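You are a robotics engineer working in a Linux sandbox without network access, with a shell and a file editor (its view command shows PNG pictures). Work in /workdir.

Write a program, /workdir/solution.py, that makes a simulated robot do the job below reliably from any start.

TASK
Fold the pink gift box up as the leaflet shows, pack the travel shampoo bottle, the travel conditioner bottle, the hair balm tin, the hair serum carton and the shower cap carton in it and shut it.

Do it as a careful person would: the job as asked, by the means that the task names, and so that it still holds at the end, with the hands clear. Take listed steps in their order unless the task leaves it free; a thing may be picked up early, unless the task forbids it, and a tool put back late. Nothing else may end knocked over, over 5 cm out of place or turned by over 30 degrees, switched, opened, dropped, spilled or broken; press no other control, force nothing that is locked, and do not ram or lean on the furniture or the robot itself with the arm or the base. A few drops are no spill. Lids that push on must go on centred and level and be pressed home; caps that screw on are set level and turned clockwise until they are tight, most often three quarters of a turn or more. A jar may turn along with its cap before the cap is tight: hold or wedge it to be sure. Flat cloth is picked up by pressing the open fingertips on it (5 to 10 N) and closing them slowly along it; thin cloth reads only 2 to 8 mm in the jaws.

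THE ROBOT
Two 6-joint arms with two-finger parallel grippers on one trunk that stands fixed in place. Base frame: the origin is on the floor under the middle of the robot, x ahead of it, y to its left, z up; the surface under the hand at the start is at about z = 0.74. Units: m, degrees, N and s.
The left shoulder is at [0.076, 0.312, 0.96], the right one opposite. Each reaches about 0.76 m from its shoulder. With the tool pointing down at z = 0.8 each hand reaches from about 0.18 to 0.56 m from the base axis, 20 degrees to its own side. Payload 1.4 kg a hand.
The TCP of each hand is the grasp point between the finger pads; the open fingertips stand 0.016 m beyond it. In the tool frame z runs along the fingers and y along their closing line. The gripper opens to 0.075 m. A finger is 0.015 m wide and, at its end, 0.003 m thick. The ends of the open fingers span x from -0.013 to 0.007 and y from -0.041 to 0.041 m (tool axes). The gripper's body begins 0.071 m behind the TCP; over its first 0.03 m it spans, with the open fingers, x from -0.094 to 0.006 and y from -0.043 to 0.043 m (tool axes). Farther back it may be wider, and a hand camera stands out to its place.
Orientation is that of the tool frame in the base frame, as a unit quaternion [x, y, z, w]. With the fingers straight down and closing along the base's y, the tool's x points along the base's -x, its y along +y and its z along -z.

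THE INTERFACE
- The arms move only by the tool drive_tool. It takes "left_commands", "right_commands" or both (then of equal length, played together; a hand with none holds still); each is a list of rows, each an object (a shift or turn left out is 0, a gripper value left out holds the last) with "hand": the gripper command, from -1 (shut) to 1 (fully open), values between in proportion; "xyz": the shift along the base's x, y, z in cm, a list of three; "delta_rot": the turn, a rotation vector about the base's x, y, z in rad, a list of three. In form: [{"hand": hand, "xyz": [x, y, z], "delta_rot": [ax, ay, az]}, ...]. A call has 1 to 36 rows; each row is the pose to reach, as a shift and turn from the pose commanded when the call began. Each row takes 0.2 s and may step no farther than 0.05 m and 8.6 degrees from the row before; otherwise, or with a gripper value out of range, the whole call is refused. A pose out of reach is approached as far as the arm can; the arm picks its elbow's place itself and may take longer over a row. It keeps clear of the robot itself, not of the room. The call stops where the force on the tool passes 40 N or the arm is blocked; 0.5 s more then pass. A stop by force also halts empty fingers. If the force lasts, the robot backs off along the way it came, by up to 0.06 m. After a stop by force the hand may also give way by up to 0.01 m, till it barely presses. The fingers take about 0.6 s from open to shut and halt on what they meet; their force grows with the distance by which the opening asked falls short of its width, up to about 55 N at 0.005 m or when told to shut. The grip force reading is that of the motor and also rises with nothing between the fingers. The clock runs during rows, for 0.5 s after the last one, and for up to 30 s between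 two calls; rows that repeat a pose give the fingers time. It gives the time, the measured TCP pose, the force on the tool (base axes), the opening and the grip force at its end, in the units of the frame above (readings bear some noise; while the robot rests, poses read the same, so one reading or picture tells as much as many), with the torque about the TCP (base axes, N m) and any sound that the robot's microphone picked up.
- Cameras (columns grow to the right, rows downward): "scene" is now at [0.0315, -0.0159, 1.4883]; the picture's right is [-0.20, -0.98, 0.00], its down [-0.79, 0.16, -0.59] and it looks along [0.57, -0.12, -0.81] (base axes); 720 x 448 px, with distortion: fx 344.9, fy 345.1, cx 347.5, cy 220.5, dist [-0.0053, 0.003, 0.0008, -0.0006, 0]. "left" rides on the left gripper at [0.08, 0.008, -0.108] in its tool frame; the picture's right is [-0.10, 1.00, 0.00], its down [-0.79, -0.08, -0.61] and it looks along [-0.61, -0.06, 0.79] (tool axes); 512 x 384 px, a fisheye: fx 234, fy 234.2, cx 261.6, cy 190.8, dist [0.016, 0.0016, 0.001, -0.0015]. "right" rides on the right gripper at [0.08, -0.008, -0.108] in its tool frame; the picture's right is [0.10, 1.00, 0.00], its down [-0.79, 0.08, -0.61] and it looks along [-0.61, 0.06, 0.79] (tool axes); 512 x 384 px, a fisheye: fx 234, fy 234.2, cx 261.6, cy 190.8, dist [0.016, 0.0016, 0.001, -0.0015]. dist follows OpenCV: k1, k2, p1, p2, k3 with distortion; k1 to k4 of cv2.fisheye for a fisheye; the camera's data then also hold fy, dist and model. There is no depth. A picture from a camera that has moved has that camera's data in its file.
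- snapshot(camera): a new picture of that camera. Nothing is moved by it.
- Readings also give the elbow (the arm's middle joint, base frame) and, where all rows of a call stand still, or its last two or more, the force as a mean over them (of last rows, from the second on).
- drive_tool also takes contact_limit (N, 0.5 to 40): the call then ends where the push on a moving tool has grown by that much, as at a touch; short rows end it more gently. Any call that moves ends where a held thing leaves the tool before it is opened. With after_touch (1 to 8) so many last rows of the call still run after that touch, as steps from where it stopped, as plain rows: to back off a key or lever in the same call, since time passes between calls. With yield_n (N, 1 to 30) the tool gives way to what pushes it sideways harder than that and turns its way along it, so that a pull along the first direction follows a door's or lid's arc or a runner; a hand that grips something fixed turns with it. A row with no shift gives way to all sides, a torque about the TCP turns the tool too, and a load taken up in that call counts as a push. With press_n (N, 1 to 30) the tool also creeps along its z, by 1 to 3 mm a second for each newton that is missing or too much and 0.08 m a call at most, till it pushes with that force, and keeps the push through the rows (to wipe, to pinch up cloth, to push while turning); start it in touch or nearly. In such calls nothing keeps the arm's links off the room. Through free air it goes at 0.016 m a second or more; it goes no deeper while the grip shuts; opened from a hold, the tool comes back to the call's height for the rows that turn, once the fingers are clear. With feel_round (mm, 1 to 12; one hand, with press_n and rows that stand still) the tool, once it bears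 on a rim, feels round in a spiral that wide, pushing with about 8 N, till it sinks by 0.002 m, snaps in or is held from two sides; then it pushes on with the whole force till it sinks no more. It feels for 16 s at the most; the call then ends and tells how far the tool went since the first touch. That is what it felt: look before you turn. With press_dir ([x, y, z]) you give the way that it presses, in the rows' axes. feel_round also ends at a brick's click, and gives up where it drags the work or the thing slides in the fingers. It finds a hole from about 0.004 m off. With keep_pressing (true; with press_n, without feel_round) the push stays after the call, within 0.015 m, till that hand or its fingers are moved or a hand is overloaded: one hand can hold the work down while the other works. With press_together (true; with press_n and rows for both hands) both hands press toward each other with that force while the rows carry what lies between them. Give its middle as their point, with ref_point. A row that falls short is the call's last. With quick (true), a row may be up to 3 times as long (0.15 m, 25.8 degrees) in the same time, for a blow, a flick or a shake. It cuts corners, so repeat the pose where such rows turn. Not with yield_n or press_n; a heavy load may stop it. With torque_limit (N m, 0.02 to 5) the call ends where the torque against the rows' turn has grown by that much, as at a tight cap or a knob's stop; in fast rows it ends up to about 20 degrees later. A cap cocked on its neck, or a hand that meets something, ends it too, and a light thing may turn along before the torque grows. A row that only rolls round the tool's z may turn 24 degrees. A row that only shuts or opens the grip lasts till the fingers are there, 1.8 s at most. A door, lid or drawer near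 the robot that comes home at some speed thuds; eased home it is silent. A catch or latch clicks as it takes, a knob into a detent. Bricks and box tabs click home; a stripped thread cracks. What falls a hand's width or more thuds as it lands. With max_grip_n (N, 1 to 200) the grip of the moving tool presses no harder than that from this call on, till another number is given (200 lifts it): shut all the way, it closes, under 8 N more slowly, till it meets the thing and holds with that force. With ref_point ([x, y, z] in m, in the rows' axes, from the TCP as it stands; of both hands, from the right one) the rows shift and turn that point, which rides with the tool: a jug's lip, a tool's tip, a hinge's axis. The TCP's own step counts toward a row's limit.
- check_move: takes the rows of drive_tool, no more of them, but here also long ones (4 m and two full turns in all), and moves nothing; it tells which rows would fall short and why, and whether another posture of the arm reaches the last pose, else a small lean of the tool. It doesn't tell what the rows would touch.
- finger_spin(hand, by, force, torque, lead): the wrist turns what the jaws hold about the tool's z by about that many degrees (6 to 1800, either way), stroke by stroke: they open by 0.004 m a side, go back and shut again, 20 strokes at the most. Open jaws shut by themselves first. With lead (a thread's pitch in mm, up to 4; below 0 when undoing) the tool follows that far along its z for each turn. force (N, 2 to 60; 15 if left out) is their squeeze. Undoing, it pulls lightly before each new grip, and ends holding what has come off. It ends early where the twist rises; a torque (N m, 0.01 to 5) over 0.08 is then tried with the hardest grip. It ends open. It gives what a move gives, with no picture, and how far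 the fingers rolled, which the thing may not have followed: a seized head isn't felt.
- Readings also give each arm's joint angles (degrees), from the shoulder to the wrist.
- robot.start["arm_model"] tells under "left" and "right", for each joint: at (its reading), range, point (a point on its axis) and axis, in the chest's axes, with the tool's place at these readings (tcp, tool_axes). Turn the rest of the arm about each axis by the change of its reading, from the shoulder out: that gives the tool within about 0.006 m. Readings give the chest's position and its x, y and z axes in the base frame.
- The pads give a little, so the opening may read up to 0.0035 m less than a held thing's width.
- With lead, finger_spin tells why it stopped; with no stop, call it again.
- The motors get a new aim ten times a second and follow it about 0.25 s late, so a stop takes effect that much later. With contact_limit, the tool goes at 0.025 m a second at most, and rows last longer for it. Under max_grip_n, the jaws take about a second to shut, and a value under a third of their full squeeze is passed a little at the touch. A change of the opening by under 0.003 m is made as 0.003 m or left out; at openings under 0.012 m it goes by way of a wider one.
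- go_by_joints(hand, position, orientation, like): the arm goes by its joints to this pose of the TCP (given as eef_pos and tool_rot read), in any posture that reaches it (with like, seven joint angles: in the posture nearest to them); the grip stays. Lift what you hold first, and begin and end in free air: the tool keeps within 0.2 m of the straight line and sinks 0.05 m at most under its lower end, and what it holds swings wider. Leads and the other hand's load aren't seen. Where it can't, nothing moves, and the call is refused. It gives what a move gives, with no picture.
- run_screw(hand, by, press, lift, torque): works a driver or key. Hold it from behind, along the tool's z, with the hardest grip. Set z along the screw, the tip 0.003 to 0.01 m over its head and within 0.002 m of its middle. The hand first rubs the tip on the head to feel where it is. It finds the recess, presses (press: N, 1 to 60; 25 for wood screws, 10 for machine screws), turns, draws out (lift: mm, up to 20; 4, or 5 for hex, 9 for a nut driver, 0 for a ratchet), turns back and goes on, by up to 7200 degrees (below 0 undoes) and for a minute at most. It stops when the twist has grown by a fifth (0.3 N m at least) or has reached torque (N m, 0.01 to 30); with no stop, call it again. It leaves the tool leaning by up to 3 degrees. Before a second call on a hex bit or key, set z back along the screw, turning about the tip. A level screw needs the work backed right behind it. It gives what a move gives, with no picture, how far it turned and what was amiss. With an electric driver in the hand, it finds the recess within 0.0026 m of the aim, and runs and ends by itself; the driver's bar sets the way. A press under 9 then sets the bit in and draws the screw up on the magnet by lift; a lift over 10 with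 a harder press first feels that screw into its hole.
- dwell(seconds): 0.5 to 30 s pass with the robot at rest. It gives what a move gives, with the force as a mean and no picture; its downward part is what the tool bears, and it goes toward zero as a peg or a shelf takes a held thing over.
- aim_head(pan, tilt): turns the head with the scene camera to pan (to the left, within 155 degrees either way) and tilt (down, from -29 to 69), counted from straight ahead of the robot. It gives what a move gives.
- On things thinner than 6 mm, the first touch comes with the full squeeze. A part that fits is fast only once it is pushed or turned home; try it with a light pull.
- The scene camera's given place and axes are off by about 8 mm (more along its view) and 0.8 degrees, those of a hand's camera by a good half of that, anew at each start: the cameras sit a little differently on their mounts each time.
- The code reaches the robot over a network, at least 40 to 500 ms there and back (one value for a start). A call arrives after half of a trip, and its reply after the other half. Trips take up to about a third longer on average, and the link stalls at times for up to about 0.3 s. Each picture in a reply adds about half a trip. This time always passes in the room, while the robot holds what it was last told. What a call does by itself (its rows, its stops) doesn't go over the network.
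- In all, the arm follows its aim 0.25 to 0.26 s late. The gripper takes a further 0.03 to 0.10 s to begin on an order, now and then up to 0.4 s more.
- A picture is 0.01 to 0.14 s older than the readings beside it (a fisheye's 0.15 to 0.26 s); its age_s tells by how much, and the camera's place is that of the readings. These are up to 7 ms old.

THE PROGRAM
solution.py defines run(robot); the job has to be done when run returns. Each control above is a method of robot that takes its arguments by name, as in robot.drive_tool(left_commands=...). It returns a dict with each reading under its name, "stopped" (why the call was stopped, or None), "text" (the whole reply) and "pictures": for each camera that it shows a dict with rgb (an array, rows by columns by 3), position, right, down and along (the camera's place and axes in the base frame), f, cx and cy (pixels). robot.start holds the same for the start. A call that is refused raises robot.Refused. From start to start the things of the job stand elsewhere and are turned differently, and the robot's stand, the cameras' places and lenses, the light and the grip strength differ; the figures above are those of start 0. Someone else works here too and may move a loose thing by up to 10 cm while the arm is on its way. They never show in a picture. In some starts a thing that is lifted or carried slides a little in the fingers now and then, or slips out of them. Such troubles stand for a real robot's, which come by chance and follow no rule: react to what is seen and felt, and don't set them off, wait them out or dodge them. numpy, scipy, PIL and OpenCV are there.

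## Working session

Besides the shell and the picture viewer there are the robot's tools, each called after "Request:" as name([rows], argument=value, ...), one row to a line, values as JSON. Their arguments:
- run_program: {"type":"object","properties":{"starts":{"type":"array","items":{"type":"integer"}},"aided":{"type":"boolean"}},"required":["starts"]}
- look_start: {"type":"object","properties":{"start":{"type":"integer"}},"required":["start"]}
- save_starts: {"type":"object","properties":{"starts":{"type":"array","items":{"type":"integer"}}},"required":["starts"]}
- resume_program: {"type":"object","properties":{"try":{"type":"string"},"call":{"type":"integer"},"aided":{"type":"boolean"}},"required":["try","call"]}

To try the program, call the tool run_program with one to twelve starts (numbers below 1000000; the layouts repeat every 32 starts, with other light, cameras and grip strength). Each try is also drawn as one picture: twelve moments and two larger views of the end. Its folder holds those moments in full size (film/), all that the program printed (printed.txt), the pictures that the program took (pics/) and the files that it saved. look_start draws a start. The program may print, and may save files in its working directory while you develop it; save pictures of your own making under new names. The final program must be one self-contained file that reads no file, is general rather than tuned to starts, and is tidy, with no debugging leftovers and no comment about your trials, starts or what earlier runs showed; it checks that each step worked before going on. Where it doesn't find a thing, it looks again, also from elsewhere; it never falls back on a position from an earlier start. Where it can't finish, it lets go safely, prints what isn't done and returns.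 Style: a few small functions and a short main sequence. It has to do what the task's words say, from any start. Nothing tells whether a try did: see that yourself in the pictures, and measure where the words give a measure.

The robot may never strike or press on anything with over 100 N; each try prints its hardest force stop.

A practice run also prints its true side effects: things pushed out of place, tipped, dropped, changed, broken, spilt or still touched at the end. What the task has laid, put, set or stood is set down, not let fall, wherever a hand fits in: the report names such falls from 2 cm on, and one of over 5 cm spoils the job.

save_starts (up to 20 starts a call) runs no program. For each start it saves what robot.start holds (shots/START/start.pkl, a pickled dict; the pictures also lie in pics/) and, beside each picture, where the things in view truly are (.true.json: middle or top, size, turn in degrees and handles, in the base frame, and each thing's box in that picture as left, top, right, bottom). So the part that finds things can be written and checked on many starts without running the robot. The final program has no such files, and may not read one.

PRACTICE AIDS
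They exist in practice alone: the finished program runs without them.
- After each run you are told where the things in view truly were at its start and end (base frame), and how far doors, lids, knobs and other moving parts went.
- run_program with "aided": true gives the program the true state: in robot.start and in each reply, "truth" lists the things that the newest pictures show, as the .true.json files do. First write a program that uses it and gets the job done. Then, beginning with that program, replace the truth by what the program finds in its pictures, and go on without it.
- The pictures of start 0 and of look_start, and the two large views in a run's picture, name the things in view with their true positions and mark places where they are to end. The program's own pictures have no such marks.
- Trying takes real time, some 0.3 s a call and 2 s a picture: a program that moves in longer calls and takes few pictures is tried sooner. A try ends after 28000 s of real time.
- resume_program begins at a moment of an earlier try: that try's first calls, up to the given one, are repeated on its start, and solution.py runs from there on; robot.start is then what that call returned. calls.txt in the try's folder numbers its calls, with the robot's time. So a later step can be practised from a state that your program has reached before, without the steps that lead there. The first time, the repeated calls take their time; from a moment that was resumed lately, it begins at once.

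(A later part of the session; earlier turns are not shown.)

```bash
cd /workdir; cat src/f_fold.py
```

```text
# ---------------------------------------------------------------- folding
# The card springs back by over a third, so a crease that has to stay is bent far past its angle.

EDGE = SIDE_X + SIDE_HIGH
SIDE_PUSH = {1: (-.05, .376), -1: (.04, -.3)}   # y of the push on each side, and its slant toward the holder


def outer_pad(s, lean, x, z, push=0, lift=0, press=0, grip=OPEN, up=0):
    """The outer pad at a side's edge. It pushes inward and lifts, while the inner fingertip presses down."""
    (y, slant), axes = SIDE_PUSH[s], down(90, s * lean)
    across = jaw(axes, s * X) * grip / 2
    w = touching(V(s * x, y, z), across - up * axes[:, 2], axes, grip, V(-s * push, push * slant, lift))
    return w._replace(force=w.force - press * Z, torque=w.torque + np.cross(across, press * Z))


def raise_side(rig, hand, s, held, up):
    """Stand up a side whose edge lies against the pad, and bend it over. True if it was bent far enough."""
    def at_edge(angle, lean, push, press=0, grip=OPEN):
        high = SIDE_HIGH * sin(angle) - .001 - .003 * (angle > 40)
        return outer_pad(s, lean, SIDE_X + SIDE_HIGH * cos(angle), high, push, 0, press, grip, up)

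    def on_face(angle, push):
        x, z = SIDE_X + radius * cos(angle) + HALF * sin(angle), HALF + radius * sin(angle) - HALF * cos(angle)
        return outer_pad(s, 0, x, z, push * sin(angle), push * cos(angle), grip=.05)

    def reached():
        tip, axes = rig.pose(hand)
        x, _, z = (tip + jaw(axes, s * X) * rig.opening(hand) / 2) * (s, 1, 1) - (SIDE_X, 0, HALF)
        return heading((x, z)), np.hypot(x, z)

    other, more = OTHER[hand], 0
    rig.move(swing=4, **{other: [held(8)], hand: [at_edge(25, -3, 8, 2), at_edge(38, -12, 9, 3)]})
    for angle, lean, push in ((52, -12, 8.5), (66, -8, 8), (80, -3, 7), (95, 0, 6)):
        if strayed(rig, hand, .035):
            return False
        waypoint = at_edge(angle, lean, push + more, grip=OPEN - (angle - 52) / 1800)
        rig.move(step=.008, **{other: [held(push + more)], hand: [waypoint]})
        behind = s * rig.lag(hand)[0]
        if angle > 60 and behind > .011:
            rig.move(step=.012, **{other: [held(5), held(2), held(0)],
                                   hand: [at_edge(35, -10, 6), at_edge(22, -3, 2), outer_pad(s, 0, EDGE + .01, .015)]})
            return False
        more = np.clip(more + 120 * behind, -2, 4)
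    push, radius = 6 + more, np.clip(reached()[1] - .004, .024, .035)
    for angle in (110, 128, 149, 149, 149):
        if strayed(rig, hand, .03):
            return False
        rig.move(step=.008, hold=8 * (angle == 149), **{other: [held(push * sin(angle))], hand: [on_face(angle, push)]})
        short = angle - reached()[0]
        push = np.clip(push + (1.7 + .09 * short if angle < 149 else .3 * short), 3, 14)
    away = [outer_pad(s, 0, SIDE_X + .018, high, grip=.05) for high in (.04, .075)]
    rig.move(step=.015, **{other: [held(2), held(0)],
                           hand: [on_face(130, .5 * push), on_face(110, .2 * push), on_face(90, 0), *away]})
    return short < 15


def lever_blank(rig, held):
    """Lift the far edge while the near side is held down. That bends the near crease, and the far edge stays up."""
    def pad(x, z, *forces, lean=5):
        return outer_pad(1, lean, x, z, *forces, grip=.06)

    def arc(angle, lift):
        span = EDGE + SIDE_X
        return pad(span * cos(angle) - SIDE_X, span * sin(angle), 8 * cos(angle) + sin(angle),
                   cos(angle) - 8 * sin(angle) + lift, lean=5 - angle / 2.7)

    for _ in range(4):
        rig.move(step=.03, right=[pad(EDGE + .008, high) for high in (.04, .008, .003)] + [pad(EDGE + .008, 0, 0, -3)])
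        rig.move(step=.006, left=[held(0), held(8)], right=[pad(EDGE, 0, 3, -3), pad(EDGE, 0, 8, -3)])
        rig.move(hold=5, left=[held(5.6)], right=[arc(angle, 2.5) for angle in np.linspace(7.5, 45, 6)])
        if not strayed(rig, 'right'):
            rig.move(left=[held(push) for push in (6, 7, 8)], right=[arc(angle, 0) for angle in np.linspace(37, 12, 4)])
            if not strayed(rig, 'right'):
                rig.move(step=.015, left=[held(0)], right=[pad(.136, .048, lean=2)])
                rig.folds['near side'] = 7
                return
        x, _, z = rig.pose('right')[0]
        rig.move(left=[held(0)], right=[pad(x + .06, z + .02, lean=-5), pad(EDGE + .015, .06)])


def side_stands(rig, s):
    rig.folds[f'{NAME[s]} side'] = 82
    locate(rig, f'{NAME[s]} side')
    return rig.folds[f'{NAME[s]} side'] > 60


def fold_far_side(rig):
    def held(push):
        return at(spot, force=(push / 2, -push * SIDE_PUSH[1][1] / 2, -23))

    spot = V(-.125, .05, .003)
    if not near(rig.box, FLAT_PLACE, .025):
        lay_out(rig)
    rig.travel('left', at(spot + .04 * Z, down(90, 0, 5), 0), clear=.07)
    rig.travel('right', outer_pad(1, 5, EDGE + .012, .05, grip=.06), clear=.07)
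    if not locate(rig):
        return False
    rig.move(step=.03, left=[at(spot + .04 * Z), at(spot + .008 * Z), at()]
             + [at(spot, force=-press * Z) for press in (3, 8, 13, 18, 22)])
    if 'near side' not in rig.folds:
        lever_blank(rig, held)
    rig.move(step=.015, right=[outer_pad(1, lean, EDGE + .012, z) for lean, z in ((4, .045), (12, .02), (12, .002))])
    rig.move(step=.006, left=[held(0), held(7)], right=[outer_pad(1, 12, EDGE - .002, .003, push) for push in (3, 7)])
    raised = raise_side(rig, 'right', 1, held, .016)
    if raised:
        rig.move(step=.01, left=[at(spot), at(spot + .03 * Z)])
    return raised and side_stands(rig, 1)


def fold_near_side(rig):
    def held(push):
        return holding(rig, (-push / 2, -push * SIDE_PUSH[-1][1] / 2, -20))

    take(rig, 'far side', FLAT_PLACE)
    rig.folds['far side'] = 89
    rig.travel('left', outer_pad(-1, 2, EDGE + .01, .04), clear=.05)
    rig.move(step=.03, left=[outer_pad(-1, 2, EDGE + .01, high) for high in (.02, .01, .003)]
             + [outer_pad(-1, 2, EDGE + .01, 0, 0, -3)])
    rig.move(step=.006, right=[held(0), held(8)],
             left=[outer_pad(-1, 2, EDGE - .002, .001, push, -2) for push in (3, 8)])
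    return raise_side(rig, 'left', -1, held, .013) and side_stands(rig, -1)


def sweep_ear(rig, hand, s, end, axes, most=152):
    """Sweep an ear round with the shut fingers, up to the angle most. True if it got there."""
    corners = V(*[(x, y * half, -high) for high, half, xs in ((0, .003, (.006, -.006)), (.02, .0066, (.006, -.0236)))
                  for x in xs for y in (1, -1)]) @ axes.T

    def outward(angle):
        return V(s * cos(angle), end * sin(angle), 0)

    def on_ear(angle, push=0, gap=0, up=0):
        along, out = outward(angle + 90), outward(angle)
        contact = corners[np.argsort(corners @ out)[:3]].mean(0)
        return at(V(s * (SIDE_X + .002), end * EAR_Y, .024 + up) + along * (.04 - contact @ along)
                  + out * (HALF + gap - (corners @ out).min()), axes, 0, -push * out)

    name, more = f"{NAME[s]} {'front' if end > 0 else 'back'} ear", 0
    rig.travel(hand, on_ear(0, gap=.02, up=.05), clear=.08)
    rig.move(**{hand: [on_ear(0, gap=.02)]})
    rig.move(step=.02, **{hand: [on_ear(angle, .8 + angle / 120) for angle in np.linspace(0, most - 17, 7)]})
    for _ in range(3):
        bent = rig.move(hold=6, **{hand: [on_ear(most, 2.1 + more)]})
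        short = rig.lag(hand) @ outward(most)
        more = np.clip(more + 120 * short, -1.5, 3)
    rig.move(step=.02, **{hand: [on_ear(most - 17, 1), *map(on_ear, (115, 95, 75)), on_ear(70, gap=.005, up=.05)]})
    rig.folds[name] = 90
    locate(rig, name)
    return bent and short < .008 and rig.folds[name] > 60


def fold_far_front_ear(rig):
    take(rig, 'far side', FLAT_PLACE)
    rig.move(left=[at(V(-.06, .14, .09), down(90)), at(V(-.02, .14, .09), down(225, -27, 22))])
    return sweep_ear(rig, 'left', 1, 1, down(225, -27, 22), 138)


def fold_near_front_ear(rig):
    take(rig, 'near side', FLAT_PLACE)
    rig.folds.update({'far side': 82, 'near side': 89})
    return sweep_ear(rig, 'left', -1, 1, down(235, 8, 18), 146)


def on_inner_wall(front, roll, radius, lean, grip, force, up=0):
    """The leading finger on the inner wall's outer face, with the front wall and the roll at these angles."""
    def way(angle):
        return V(0, cos(angle), sin(angle))

    point = (V(0, FRONT_Y, HALF) + WALL * way(front) + .0068 * way(front + roll / 2) + radius * way(front + roll)
             - HALF * way(front + roll + 90))
    axes = down(180, 0, lean)
    lever = -jaw(axes, Y) * (grip / 2 + (.003 + .19 * up) * (up > 0)) - up * axes[:, 2]
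    return touching(point, lever, axes, grip, V(0, *force))


def lift_front_wall(rig):
    """Tip the box to get a finger under the inner wall's edge, and stand the front wall up."""
    def at_edge(front, roll, force):
        return on_inner_wall(front, roll, .0465, 22, 0, force, .017)

    rig.move(step=.025, right=[holding(rig), holding(rig, pitch=7, up=.003)],
             left=[at(V(0, .15, .09), down(180, 0, 22), 0), at(V(0, .21, .06)), at(V(0, .21, .012))])
    rig.move(step=.008, left=[at_edge(13, 4, (-2, 0)), at_edge(13, 4, (-3, 0))])
    rig.move(left=[at_edge(13, 6, (-3, 1))], right=[holding(rig), holding(rig, (0, 2, -18))])
    rig.move(step=.012, left=[at_edge(30, 20, (-3, 1)), at_edge(50, 30, (-3, 0))])
    for stage in ((70, 36, .034, 22, 0, (-3, -1)), (88, 45, .034, 22, .04, (-2.5, -3)),
                  (90, 72, .034, 22, .06, (-1.5, -5)), (90, 100, .034, 22, .06, (-1, -6))):
        rig.move(step=.01, left=[on_inner_wall(*stage)])


def roll_front_wall(rig):
    """Roll the inner wall over the ears; where one of them holds it up, ease off and come again."""
    for _ in range(3):
        rig.move(step=.01, left=[on_inner_wall(90, 130, .036, 18, .044, (-1, -7))])
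        rig.move(step=.01, left=[on_inner_wall(90, 150, .038, 8, .034, (-2, -8))])
        if rig.lag('left')[2] < .014:
            break
        rig.move(step=.01, left=[on_inner_wall(90, roll, .034, 22, .05, (-1.5, -press))
                                 for roll, press in ((100, 4), (75, 3))])
    rig.move(step=.01, left=[on_inner_wall(90, 155, .04, 0, .028, (-3, -8))])


def seat_front_wall(rig):
    """Pinch the rolled wall and stroke its inner layer down into the slots. False if it is not in the jaws."""
    def on_wall(*force):
        return at(V(0, EAR_Y, max(rig.pose('left')[0][2], .01)), down(180), 0, force)

    rig.move(hold=4, left=[on_wall(0, -2, 3)])
    rolled = pinches(rig, 'front')
    if rolled and rig.clicks < 2:
        rig.move(left=[on_wall(0, -1, -18)])
        rig.move(hold=4, left=[on_wall(0, -1, -18)], max_grip_n=12)
    rig.move(left=[on_wall(0, 0, 0)], max_grip_n=12)
    rig.set_grip('left', .03, 200)
    rig.move(left=[at(V(0, EAR_Y, .072), down(180, -8))])
    return rolled


def press_front_wall(rig, y):
    """Press on the wall's top, for the inner wall's two tabs to click home."""
    top = V(.02, y, .054)
    rig.move(step=.02, left=[at(top + .02 * Z, down(150, -10, 2), .01), at(top + .006 * Z), at(top, force=-3 * Z)])
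    rig.move(left=[at(top, force=-13 * Z)])
    rig.move(left=[at(top), at(top + .025 * Z), at(V(0, EAR_Y, .08), down(180, -12), .038)])


def fold_front_wall(rig):
    flat, sprung, standing = [dict(front=angle, top=roll, inner=roll) for angle, roll in ((0, 0), (52, 56), (90, 90))]
    take(rig, 'near side', FLAT_PLACE)
    state = recognise(rig, flat, sprung, standing) if 'front' in rig.folds else 0
    if state == 0:
        lift_front_wall(rig)
    elif state == 1:
        rig.travel('left', at(V(0, .135, .052), down(180, 0, 35), OPEN))
        rig.move(step=.01, left=[at(V(0, .058, .054), force=-3 * Y), on_inner_wall(90, 113, .034, 22, .044, (-3, -4))])
    else:
        rig.travel('left', at(V(0, EAR_Y, .08), down(180, -12), .038), clear=.08)
    if state < 2:
        rig.clicks = 0
        roll_front_wall(rig)
    rig.folds.update(standing)
    for tries, y in enumerate((.079, .079, .073, .085)):
        if tries or state == 2:
            rig.move(step=.02, left=[at(V(0, EAR_Y, .02), down(180))])
        if not seat_front_wall(rig):
            break
        if rig.clicks < 2:
            press_front_wall(rig, y)
        if rig.clicks >= 2:
            rig.folds.update({name: 90 for name in PANELS if 'side' in name or 'front' in name})
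            return True
    rig.folds.update(sprung)
    return False


def fold_back_ear(rig, s):
    if rig.held and rig.held[0] != 'front':
        release(rig)
        rig.move(right=[at(V(-.09, -.12, .1), down(200, 0, -10))])
    take(rig, 'front', FLAT_PLACE)
    return sweep_ear(rig, 'right', s, -1, down(125, 5, 0) if s < 0 else down(108, 2, -26))


def on_lid(back, lid, along):
    """A point of the lid's outer face with the back wall and the lid at these angles, the ways in and along."""
    def way(angle):
        return V(0, -cos(angle), sin(angle))

    inward, ahead = way(back + lid + 90), way(back + lid)
    return V(0, BACK_Y, HALF) + WALL * way(back) + along * ahead - HALF * inward, inward, ahead


def behind_lid(back, lid, lean, push=0, thrust=0, up=0, along=.167, gap=0):
    """The shut fingers behind the lid. They push across it, and thrust along it toward its crease."""
    point, inward, ahead = on_lid(back, lid, along)
    axes = down(180, -110 * max(point[2] - .03, 0), lean)
    lever = jaw(axes, Y) * (.003 + .22 * up) - up * axes[:, 2]
    return touching(point - .02 * X - gap * inward, lever, axes, 0, push * inward - thrust * ahead)


def raise_back_wall(rig):
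    """Tip the box to get a finger under the flap's edge, and stand the back wall and the lid up."""
    def at_edge(back, lid, *forces):
        return behind_lid(back, lid, -35, *forces, up=.035, along=LID + FLAP)

    take(rig, 'front', FLAT_PLACE)
    rig.move(left=[holding(rig), holding(rig, pitch=-12, up=.002)],
             right=[at(V(0, -.3, .1), down(180, 0, -30), 0), at(V(-.02, -.36, .1), down(180, 0, -35)),
                    at(V(-.02, -.36, .012))])
    rig.move(step=.012, right=[at_edge(7, 4, 0, 1.5), at_edge(7, 4, 0, 2.5)])
    rig.move(left=[holding(rig), holding(rig, (0, -1, -12))], right=[at_edge(7, 4, .5, 2.5)])
    rig.move(step=.025, hold=5, right=[at_edge(25, 15, .7, 2), at_edge(42, 28, .8, 1.5), behind_lid(55, 40, -30, 1, .5),
                                       behind_lid(64, 48, -25, 1)])
    rig.move(step=.025, right=[behind_lid(50, 28, -48, .3), behind_lid(50, 26, -48, .4, along=.09),
                               behind_lid(55, 22, -48, 1, along=.005)])
    rig.move(step=.02, hold=12, right=[behind_lid(72, 18, -38, 3, along=0), behind_lid(92, 15, -22, 5, along=-.008)])
    rig.move(right=[behind_lid(75, 15, -36, along=0), behind_lid(55, 18, -48, along=.01),
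                    behind_lid(45, 20, -48, along=.05, gap=.02), behind_lid(45, 20, -40, along=.22, gap=.03),
                    at(V(0, -.28, .24), down(180, -18, -35))])
    rig.folds.update(back=39, lid=13)
    locate(rig, 'back', 'lid')
    return 25 < rig.folds['back'] < 60 and -5 < rig.folds['lid'] < 40


def roll_wing(rig, s):
    """Pinch a wing of the standing lid from above and roll it over."""
    def on_wing(angle, grip, along=.124, bend=0, back=45, lid=17):
        point, inward, ahead = on_lid(back, lid, along)
        out = s * X * cos(angle) + inward * sin(angle)
        return at(point + HALF * inward + s * WING_X * X + .033 * out,
                  down(180 + angle if s > 0 else -angle, 0, back + lid - 90), grip, torque=s * bend * ahead)

    take(rig, 'front', LID_PLACE)
    rig.move(right=[at(on_wing(0, 0, .24).tip * (0, 1, 1), down(250 - 50 * s, -5, -28), OPEN), on_wing(0, OPEN, .23)])
    locate(rig, 'back', 'lid')
    rest = dict(back=rig.folds['back'] + 3, lid=rig.folds['lid'] + 2)
    rig.move(right=[on_wing(0, OPEN, along, **rest) for along in (.2, .124)])
    rig.move(right=[on_wing(0, 0), at(), at()])
    pinched = rig.opening('right') > .001
    rig.move(hold=3, right=[on_wing(angle, 0, bend=.06 + angle / 700) for angle in np.linspace(21, 126, 6)])
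    rig.move(right=[on_wing(96, 0, bend=.1), on_wing(68, 0)])
    rig.set_grip('right', .04)
    rig.move(right=[on_wing(68, .04, .22)])
    rig.folds[f'{NAME[s]} wing'] = 65 * pinched
    return pinched


def on_tab(crease, inward, azimuth, angle, lean=None, grip=0, push=0, press=0, bend=0, up=0):
    """The outer fingertip on the outer face of a tab of the lid, which lies flat; the tab is bent by the angle."""
    axis, lean = np.cross(Z, inward), angle - 90 if lean is None else lean
    into = inward * sin(angle) + Z * cos(angle)
    point = V(*crease, HALF + up) + .03 * (Z * sin(angle) - inward * cos(angle)) - HALF * into
    lever = (Z * sin(lean) - inward * cos(lean)) * max(grip, 2 * HALF) / 2
    w = touching(point, lever, turn(axis * lean) @ down(azimuth), grip, push * inward - press * Z)
    return w._replace(torque=w.torque + bend * axis)


def fold_flap(rig):
    """Pinch the flap, lay the lid flat by it and lean it over. It keeps a spring that later holds the box shut."""
    def on_flap(back, lid, flap, grip, radius=.029, bend=0):
        point, inward, _ = on_lid(back, lid, LID)
        angle = back + lid + flap
        return at(point + HALF * inward + V(-.035, -radius * cos(angle), radius * sin(angle)),
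                  down(180, 0, angle - 90), grip, torque=-bend * X)

    tab = partial(on_tab, (-.035, BACK_Y - WALL - LID), Y, 180)
    take(rig, 'front', LID_PLACE)
    rig.move(right=[at(on_flap(39, 13, 0, 0, .09).tip, down(240, 0, -35), OPEN), on_flap(39, 13, 0, OPEN, .08)])
    locate(rig, 'back', 'lid')
    rest = rig.folds['back'], rig.folds['lid'], 0
    rig.move(right=[on_flap(*rest, OPEN, .08), on_flap(*rest, OPEN)])
    rig.set_grip('right', 0)
    if rig.opening('right') < .001:
        rig.move(right=[on_flap(*rest, OPEN), on_flap(*rest, OPEN, .09)])
        return False
    rig.move(step=.025, right=[on_flap(30, 8, 30, 0, bend=.1), on_flap(18, 3, 65, 0, bend=.15),
                               on_flap(6, 0, 100, 0, bend=.2)])
    rig.folds.update(back=0, lid=4, flap=66)
    rig.move(step=.01, hold=2, right=[tab(108, bend=.2, up=.005)]
             + [tab(angle, press=5, bend=.25) for angle in (118, 127)])
    rig.move(right=[tab(100, press=3, bend=.1), tab(84, press=1)])
    rig.set_grip('right', .04)
    rig.move(right=[tab(78, -4, up=.06)._replace(grip=.04)])
    locate(rig, 'back', 'lid')
    return True


def crease_wing(rig, s):
    """Press a wing flat onto the lid, so that it springs back no farther than square."""
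    tab = partial(on_tab, (s * WING_X, -.22), -s * X, 270)
    take(rig, 'front', LID_PLACE)
    over, around = [tab(72, 3 * s - 8, up=up)._replace(grip=.05) for up in (.07, .002)]
    rig.travel('right', over, clear=.08)
    if not locate(rig):
        return False
    rig.move(step=.03, right=[over, around, tab(76, 3 * s - 8, up=.002), at(), at(), tab(90, press=4, bend=.1)])
    if rig.opening('right') > .001:
        rig.move(step=.02, right=[tab(angle, press=5, bend=.25) for angle in (115, 128, 140)])
    if rig.opening('right') < .001 or strayed(rig, 'right', .015):
        rig.withdraw('right', grip=.05)
        return False
    rig.move(step=.01, swing=5, right=[tab(142, 48, .008, 5, 9), tab(146, 40, .014, 5.5, 10)])
    more, give = 0, -.007 * s * X
    for *stage, push, press in ((155, 28, .019, 5.5, 11.5), (168, 12, .022, 3.5, 13), (178, 0, .024, 1.5, 20)):
        rig.move(step=.01, swing=5, hold=8 * (press > 15), right=[shifted(tab(*stage, push + more, press), give)])
        outward = s * rig.lag('right')[0]
        more = np.clip(more + 120 * outward, -1, 3)
    flat = rig.lag('right')[2] < .006 and -.009 < outward < .016
    rig.move(step=.012, right=[tab(160, 10, .03, 2, 6), tab(135, 10, .04, 2, 2), tab(110, 5, .04, 1), tab(95, 0, .04),
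                               tab(90, 0, .04, up=.06)])
    rig.folds[f'{NAME[s]} wing'] = 94 if flat else 76
    return flat
```

Request:
resume_program(try="072_start34", call=241, aided=true)

```text
start 34: the program ran to its end; ended at 495 s after 13 calls; force stops 0; side effects: care box front is still touched; care box inner is still touched; care box lid is still touched; picture: runs/074_start34/film.png
truly, at the start (base frame, m): pink gift box middle [0.405, -0.216, 0.741], turned -142.0 degrees; travel shampoo bottle middle [0.409, 0.049, 0.75], turned -15.0 degrees; pink gift box inside top [0.406, -0.217, 0.743], turned -142.0 degrees; travel conditioner bottle middle [0.402, 0.155, 0.75], turned -165.0 degrees; hair balm tin middle [0.522, 0.046, 0.75], turned 54.0 degrees; hair serum carton middle [0.623, -0.026, 0.75], turned 170.0 degrees; shower cap carton middle [0.55, 0.176, 0.749], turned 145.0 degrees; pink gift box front wall middle [0.336, -0.128, 0.741], turned to -0.0 degrees (shut 90.0, open 0.0); pink gift box wall top middle [0.319, -0.106, 0.741], turned to -0.0 degrees (shut 90.0, open 0.0); pink gift box right front ear middle [0.244, -0.199, 0.741], turned to -0.0 degrees (shut 90.0, open 0.0); pink gift box right side middle [0.313, -0.287, 0.741], turned to 0.0 degrees (shut 90.0, open 0.0); pink gift box inner wall middle [0.302, -0.084, 0.741], turned to 0.0 degrees (shut 90.0, open 0.0); pink gift box left front ear middle [0.427, -0.055, 0.741], turned to -0.0 degrees (shut 90.0, open 0.0); pink gift box left side middle [0.496, -0.144, 0.741], turned to 0.0 degrees (shut 90.0, open 0.0); pink gift box back wall middle [0.473, -0.303, 0.741], turned to -0.0 degrees (shut 90.0, open 0.0); pink gift box right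 back ear middle [0.382, -0.374, 0.741], turned to 0.0 degrees (shut 90.0, open 0.0)
truly, at the end (base frame, m): pink gift box middle [0.386, -0.108, 0.742], turned 176.0 degrees; travel shampoo bottle middle [0.369, 0.19, 0.75], turned -90.0 degrees; pink gift box inside top [0.386, -0.11, 0.743], turned 176.0 degrees; travel conditioner bottle middle [0.294, 0.19, 0.75], turned 91.0 degrees; hair balm tin middle [0.45, 0.169, 0.75], turned -8.0 degrees; hair serum carton middle [0.437, 0.255, 0.75], turned 90.0 degrees; shower cap carton middle [0.55, 0.176, 0.749], turned 145.0 degrees; pink gift box right front ear middle [0.329, -0.021, 0.766], turned to 89.8 degrees (shut 90.0, open 0.0); pink gift box lid flap middle [0.385, -0.124, 0.946], turned to 1.3 degrees (shut 90.0, open 0.0); pink gift box inner wall middle [0.391, -0.029, 0.767], turned to 100.3 degrees (shut 90.0, open 0.0); pink gift box front wall middle [0.392, -0.022, 0.766], turned to 90.3 degrees (shut 90.0, open 0.0); pink gift box wall top middle [0.391, -0.026, 0.791], turned to 80.2 degrees (shut 90.0, open 0.0); pink gift box lid middle [0.381, -0.174, 0.858], turned to 51.7 degrees (shut 90.0, open 0.0); pink gift box right side middle [0.294, -0.102, 0.766], turned to 89.9 degrees (shut 90.0, open 0.0); pink gift box right lid wing middle [0.276, -0.165, 0.861], turned to 1.2 degrees (shut 90.0, open 0.0); pink gift box left lid wing middle [0.487, -0.179, 0.861], turned to 0.6 degrees (shut 90.0, open 0.0)
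truly, parts that move: pink gift box front wall turns from 90 (shut) to 0 (open) degrees: -0 at the start, -0 to 90.5 on the way, 90.3 at the end; pink gift box wall top turns from 90 (shut) to 0 (open) degrees: -0 at the start, -0 to 80.3 on the way, 80.2 at the end; pink gift box right front ear turns from 90 (shut) to 0 (open) degrees: -0 at the start, -0 to 89.9 on the way, 89.8 at the end; pink gift box right side turns from 90 (shut) to 0 (open) degrees: 0 at the start, 0 to 90 on the way, 89.9 at the end; pink gift box inner wall turns from 90 (shut) to 0 (open) degrees: 0 at the start, 0 to 100.4 on the way, 100.3 at the end; pink gift box left front ear turns from 90 (shut) to 0 (open) degrees: -0 at the start, -0 to 90 on the way, 90 at the end; pink gift box left side turns from 90 (shut) to 0 (open) degrees: 0 at the start, 0 to 88.8 on the way, 88.8 at the end; pink gift box back wall turns from 90 (shut) to 0 (open) degrees: -0 at the start, -0 to -0 on the way, -0 at the end
```

```bash
cd /workdir; cat runs/074_start34/log.txt | cut -c1-260 | tail -40
```

```text
box[-7 -1 1 1 0] purple[369 190 0 -90 0] orange[294 190 0 91 0] white[450 169 0 -8 0] green[437 255 0 90 0] blue[550 176 -1 145 0] RF90 IW100 FW90 WT80 LB89 RS90 LF90 LS89
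== 11 raise the back wall call 241 robot 479s real 0s
242 483s attempt>raise_back_wall:1709  l[-3 4 -5]a1F[-1 1 0]o9 r[-2 -1 1]a0F[1 0 0]o0 | box[-6 4 22 1 11]
243 484s attempt>raise_back_wall:1712  r[-3 8 1]a2F[-2 1 1]o0 | 
244 486s attempt>raise_back_wall:1713  l[-6 5 -7]a2F[-3 0 -10]o9 r[-4 9 1]a2F[0 1 0]o0 | box[-6 3 1 1 0] LID6
245 488s attempt>raise_back_wall:1714  r[-3 0 -4]a1F[0 2 0]o0 | FL3 LID15
246 489s attempt>raise_back_wall:1715  r[0 -3 -1]a0F[-1 2 0]o0 | LID43
247 490s attempt>raise_back_wall:1717  r[0 -2 0]a0F[-1 2 2]o0 | LID45
248 490s raise_back_wall>view:689 right  | 
249 492s attempt>raise_back_wall:1717  r[0 -1 -1]a0F[-1 1 0]o0 | LID50
250 492s raise_back_wall>view:689 right  | 
251 494s attempt>raise_back_wall:1717  r[1 0 0]a0F[-1 1 0]o0 | 
252 494s raise_back_wall>view:689 right  | 
253 495s attempt>raise_back_wall:1717  r[0 -1 1]a0F[1 1 0]o0 | 
254 495s raise_back_wall>view:689 right  | 
== -> True RS90 LS89 RF90 LF90 LB89 FW90 WT80 IW100 LID52
== end robot 495s real 43s from 21:39:56
```

```bash
cd /workdir; cat dev.py | head -120; cat lg; cat mk; cat tmp/lib.py
```

```text
# ================================================================ practice logging
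import pickle, sys, time as _time, traceback, base64
LOG=open('log.txt','w')
def log(*a): print(*a,file=LOG,flush=True)
np.set_printoptions(precision=1,suppress=True,linewidth=220)
SHORT={'right side':'RS','left side':'LS','right front ear':'RF','left front ear':'LF','right back ear':'RB','left back ear':'LB','front wall':'FW','wall top':'WT','inner wall':'IW','back wall':'BW','lid':'LID','right lid wing':'RW','left lid wing':'LW','lid flap':'FL'}
MINE={'near side':'RS','far side':'LS','near front ear':'RF','far front ear':'LF','near back ear':'RB','far back ear':'LB','front':'FW','top':'WT','inner':'IW','back':'BW','lid':'LID','near wing':'RW','far wing':'LW','flap':'FL'}
D=dict(n=0,T={},shown={},t0=_time.time(),frames={})
def ints(v): return '['+' '.join(str(int(round(x))) for x in v)+']'
def dump(*x):
    with open('data.pkl','ab') as f: pickle.dump(x,f)
def _where():
    f=[x for x in traceback.extract_stack() if x.filename==_where.__code__.co_filename and not x.name.startswith('_') and x.name not in('run','call','play','move','<module>','<lambda>','<listcomp>')]
    return '>'.join(x.name for x in f[-2:])+f':{f[-1].lineno}' if f else ''
def _truth(rig,reply):
    out=[]; S=D['shown']
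    for t in reply.get('truth',[]):
        k=t['name'].replace('pink gift box','box').replace('box ',''); D['T'][k]=t
        if k=='box':
            v=V(*(V(*t['centre'])-placed(rig.box)[0])@placed(rig.box)[1]*1000,wrap(t['yaw']-180-rig.box[2]),t['tilt'])
            if abs(v-S.get(k,99)).max()>1.4: S[k]=v; out.append('box'+ints(v))
        elif k in SHORT and 'now' in t:
            if abs(t['now']-S.get(k,0))>1.9: S[k]=t['now']; out.append(f"{SHORT[k]}{t['now']:.0f}")
        elif k in ITEMS:
            v=V(*(V(*t['centre'])-(0,0,.75))*1000,t['yaw'],t['tilt'])
            if abs(v-S.get(k,999)).max()>2.5: S[k]=v; out.append(ITEMS[k].colour+ints(v))
    return ' '.join(out)
_call=Rig.call
def _logged(rig,control,**a):
    D['n']+=1
    try: reply=_call(rig,control,**a)
    except rig.robot.Refused as e: log(D['n'],_where(),'REFUSED',str(e)[:150]); D['n']-=1; raise
    hands=[h for h in SIDE if h+'_commands' in a or a.get('hand')==h]; Q=placed(rig.box)[1]
    s=' '.join(f"{h[0]}{ints(rig.lag(h)*1000)}a{norm(rotvec(rig.pose(h,WORLD)[1]@rig.arms[h].aim[1].T)):.0f}F{ints(-Q.T@rig.reply[h+'_contact_force'])}o{rig.opening(h)*1000:.0f}" for h in hands)
    notes=[l[:110] for l in reply['text'].split('\n') if re.search('heard|short',l)]+(['STOP '+reply['stopped'][:80]] if reply.get('stopped') else [])
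    log(D['n'],f"{rig.reply['time']:.0f}s",_where(),a.get('camera',''),s,'|',_truth(rig,reply),*notes)
    return reply
Rig.call=_logged
def _spy(name,show):
    f=globals()[name]
    def _g(*a,**k):
        r=f(*a,**k); m=show(r,*a,**k)
        if m: log('  =',name,m)
        return r
    globals()[name]=_g
def _items(r,view,*a,**k):
    return ' '.join(ITEMS[n].colour+(ints([*(p[:2]-D['T'][n]['centre'][:2])*1000,wrap(p[2]-D['T'][n]['yaw'],180)*(ITEMS[n].colour!='white')]) if n in D['T'] else ints(p*(1000,1000,1))) for n,p in r.items()) or 'none'
_spy('find_items',_items)
def _cal(r,rig,hand,*a):
    arm=rig.arms[hand]; dump('cal',hand,arm.errors,arm.sightings); res=[]
    for q,place,axes,W in arm.sightings:
        p,R=arm.camera(q); res.append(f"{'f' if q is None else ''}{norm(p-place)*1000:.0f}/{norm(rotvec(R@axes.T)):.1f}")
    return f"{hand} {arm.errors} "+' '.join(res)
_spy('calibrate',_cal)
_spy('refit_camera',lambda r,*a:f"{ints(r.values[:3]*1000)} {r.values[3:]} n{r.count}")
if 'locate' in globals():
    def _loc(r,rig,*names,**k):
        t=D['T'].get('box')
        if not t: return f"{rig.box*(1000,1000,1)} "+' '.join(f"{MINE[n]}{rig.folds[n]:.0f}" for n in names)
        inv={v:k for k,v in SHORT.items()}; dump('loc',D['n'],rig.box,dict(rig.folds),names,D['T'],rig.scene)
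        return 'err'+ints([*(rig.box[:2]-t['centre'][:2])@Rz(rig.box[2])[:2,:2]*1000,wrap(rig.box[2]+180-t['yaw'])])+' '+' '.join(f"{MINE[n]}{rig.folds[n]:.0f}/{D['T'].get(inv[MINE[n]],{}).get('now',-99):.0f}" for n in names)
    _spy('locate',_loc)
_spy('recognise',lambda r,rig,*a:f'{r} {a[r]}')
_init=Rig.__init__
def _start(rig,robot):
    _init(rig,robot); D['rig']=rig
    STEPS[:]=STEPS[:LAST]
    if robot.start['time']>1:
        STATE,first,last=STATES[min(STATES,key=lambda t:abs(t-robot.start['time']))]; STEPS[:]=_ALL[first:last]
        s=pickle.loads(base64.b64decode(STATE)); D['n']=s.pop('n')
        for h,a in s.pop('arms').items(): rig.arms[h].__dict__.update(a)
        rig.__dict__.update(s)
    log(_truth(rig,robot.start))
Rig.__init__=_start
def _step(i,n,f):
    def _g(rig):
        s={k:v for k,v in rig.__dict__.items() if k not in('robot','reply','arms')}
        dump('state',i,D['n'],pickle.dumps({**s,'n':D['n'],'arms':{h:a.__dict__ for h,a in rig.arms.items()}}))
        log(f"== {i} {n} call {D['n']} robot {rig.reply['time']:.0f}s real {_time.time()-D['t0']:.0f}s"); r=f(rig)
        inv={v:k for k,v in SHORT.items()}; log('== ->',bool(r),' '.join(f"{k}{D['T'][inv[k]]['now']:.0f}" for k in MINE.values() if abs(D['T'].get(inv[k],{}).get('now',0))>1.5)); return r
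    return _g
_ALL=[(n,_step(i,n,f)) for i,(n,f) in enumerate(STEPS)]; STEPS=list(_ALL)
_run=run
def run(robot):
    try: _run(robot)
    except Exception as e: print(repr(e),[f.lineno for f in traceback.extract_tb(e.__traceback__)]); log('CRASH',traceback.format_exc())
    log(f"== end robot {D['rig'].reply['time']:.0f}s real {_time.time()-D['t0']:.0f}s from {_time.strftime('%X',_time.gmtime(D['t0']))}")
#!/bin/bash
# ./lg RUN START FROM [TO]: the log of steps FROM..TO-1, tersely
t=${4:-$(($3+1))}
awk -v a="$3" -v b="$t" '/^== [0-9]+ /{on=($2>=a && $2<b)} on' runs/$1*_start$2/log.txt | sed -E 's/([a-z_]+|<[a-z]*>)>//; s/ +/ /g; s/ real [0-9]+s//; s/^([0-9]+) [0-9]+s /\1 /; s/(left|right) hand out of reach, approached as far as the arm can: row [0-9]+ \(row [0-9]+: (the arm would )?(.{14}).{0,25}/\1:\3 /g; s/^([0-9]+) ([a-z_]{6})[a-z_]*:/\1 \2/; s/a[0-3]F/F/g; s/ \| ?$//' | grep -vE '^[0-9]+ [a-z_:0-9]+ (scene|left|right)$|^[0-9]+ (travel|withdr)[0-9]+ [lr]\[-?[0-4] -?[0-4] -?[0-4]\]F[^|]*$'
#!/usr/bin/env python3
"""./mk [-f] [-r 'RUN:START:STEP[.TRY][:LAST] ...'] [-l LAST]: build solution.py from src/ (-f: final, without logging); with -r it begins at that step"""
import argparse,glob,pickle,py_compile,base64
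p=argparse.ArgumentParser(); p.add_argument('-f',action='store_true'); p.add_argument('-r'); p.add_argument('-l',type=int); p.add_argument('-x'); a=p.parse_args()
src=''.join(open(f).read() for f in sorted(glob.glob('src/[a-z]_*.py'))); st={}
for spec in (a.r or '').split():
    r,s,step,*last=spec.split(':'); run=glob.glob(f'runs/{r}*_start{s}')[0]; step,_,k=step.partition('.'); found=[]
    with open(run+'/data.pkl','rb') as f:
        try:
            while 1:
                x=pickle.load(f)
                if x[0]=='state' and x[1]==int(step): found.append(x)
        except EOFError: pass
    x=found[int(k or 0)]; t=[l for l in open(run+'/log.txt') if l.startswith(f'== {step} ') and f'call {x[2]} ' in l][0].split('robot ')[1].split('s')[0]
    st[float(t)]=(base64.b64encode(x[3]),int(step),int(last[0]) if last else a.l); print(run,'call',x[2],'time',t)
if a.x: src+=open(a.x).read()
if not a.f: src+=f'STATES={st!r}; LAST={a.l}\n'+open('dev.py').read()
open('solution.py','w').write(src); py_compile.compile('solution.py',doraise=True)
import sys,time,json,pickle,glob,os; sys.path.insert(0,'/workdir')
exec(''.join(open(f).read() for f in sorted(glob.glob('/workdir/src/[a-f]_*.py'))))
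from PIL import Image
np.set_printoptions(precision=1,suppress=True,linewidth=200)
def shot(s):
    d=pickle.load(open(f'shots/{s}/start.pkl','rb')); T={}
    for c in ['scene','right','left']:
        for t in json.load(open(f'shots/{s}/pics/000_{c}.true.json'))['things']: T[t['name']]=t
    return d,T
def kinds(v):
    im=np.zeros((*v.light.shape,3),np.uint8)
    for k,c in (('table',(150,130,60)),('white',(255,255,255)),('pink',(255,130,170)),('purple',(130,0,200)),('blue',(0,80,255)),('green',(0,200,0)),('orange',(255,120,0))): im[v.kind[k]]=c
    return im
def crop(v,shape,size=240,im=None,pad=8,dots=True,label=''):
    f,u,o,e=outline(v,shape); c=(u.min(0)+u.max(0))/2; r=np.ptp(u,axis=0).max()/2+pad; k=size/2/r
    A=V((k,0,size/2-k*c[0]),(0,k,size/2-k*c[1])); out=cv2.warpAffine(v.lens['rgb'] if im is None else im,A,(size,size),flags=cv2.INTER_CUBIC if im is None else cv2.INTER_NEAREST)
    if dots:
        for p in (u[e]-c)*k+size/2: cv2.circle(out,tuple(int(x) for x in p),1,(0,255,255),-1)
    if label: cv2.putText(out,label,(3,12),0,.4,(255,255,0))
    return out
def tile(ims,n):
    ims=ims+[ims[0]*0]*(-len(ims)%n); Image.fromarray(np.vstack([np.hstack(ims[i:i+n]) for i in range(0,len(ims),n)])).save('tmp/a.png')
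def item_shape(item, pose, floor=TABLE):
    return [(rim([(x, y, .01) for x, y in corners], .004) @ Rz(pose[2]).T + V(*pose[:2], floor), .01 * Z) for corners in [item.body]]
def load(f):
    d=json.load(open(f.replace('.png','.json'))); d['rgb']=np.array(Image.open(f).convert('RGB')); return d
def recs(run):
    with open(run+'/data.pkl','rb') as f:
        try:
            while 1: yield pickle.load(f)
        except EOFError: pass
def state(run,step,k=0): return pickle.loads([r for r in recs(run) if r[0]=='state' and r[1]==step][k][3])
```

```bash
cd /workdir; ./lg 072 34 11 11; ./lg 072 34 19 19 | head -40; ./lg 072 31 11 11;  ./lg 072 31 19 19 | head -40
```

```text
(no output)
```

```bash
cd /workdir; ls runs | tail -30; ls runs/072*34*; cat sm
```

```text
069_start8
069_start9
070_start11
070_start12
070_start16
070_start17
070_start18
070_start19
071_start20
071_start21
071_start22
071_start23
071_start24
071_start25
071_start26
071_start27
072_start28
072_start29
072_start30
072_start31
072_start32
072_start33
072_start34
072_start35
072_start36
072_start37
072_start38
072_start52
073_start34
074_start34
calls.txt
data.pkl
film
film.png
log.txt
pics
printed.txt
solution.py
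#!/usr/bin/env python3
"""./sm RUN: steps of each start, tersely"""
import sys,glob,re
for d in sorted(glob.glob(f'runs/{sys.argv[1]}*_start*'),key=lambda d:int(d.split('start')[1].split('_')[0])):
    out=[]; prev={}; k=None
    for l in open(d+'/log.txt'):
        if m:=re.match(r'== (\d+) ',l): k=m[1]; out.append(f'|{k}')
        elif l.startswith('== ->'):
            now=dict(re.findall(r'([A-Z]+)(-?\d+)',l[11:])); ch=[a+b for a,b in now.items() if abs(int(b)-int(prev.get(a,0)))>9 or (a in('RW','LW','FL') and abs(int(b)-int(prev.get(a,0)))>3)]; prev=now
            out.append(('' if 'True' in l else 'FAIL ')+' '.join(ch))
        elif l.startswith('== end'): out.append(' '.join(l.split()[1:6]))
        elif 'STOP' in l: out.append('S' if 'left the tool' not in l else 's')
        elif 'REFUSED' in l: out.append('R')
        elif 'out of reach' in l: out.append('o')
        elif 'CRASH' in l: out.append('CRASH')
    print(d.split('/')[1],re.sub(r' +',' ',' '.join(out)).replace(' |','|'))
```

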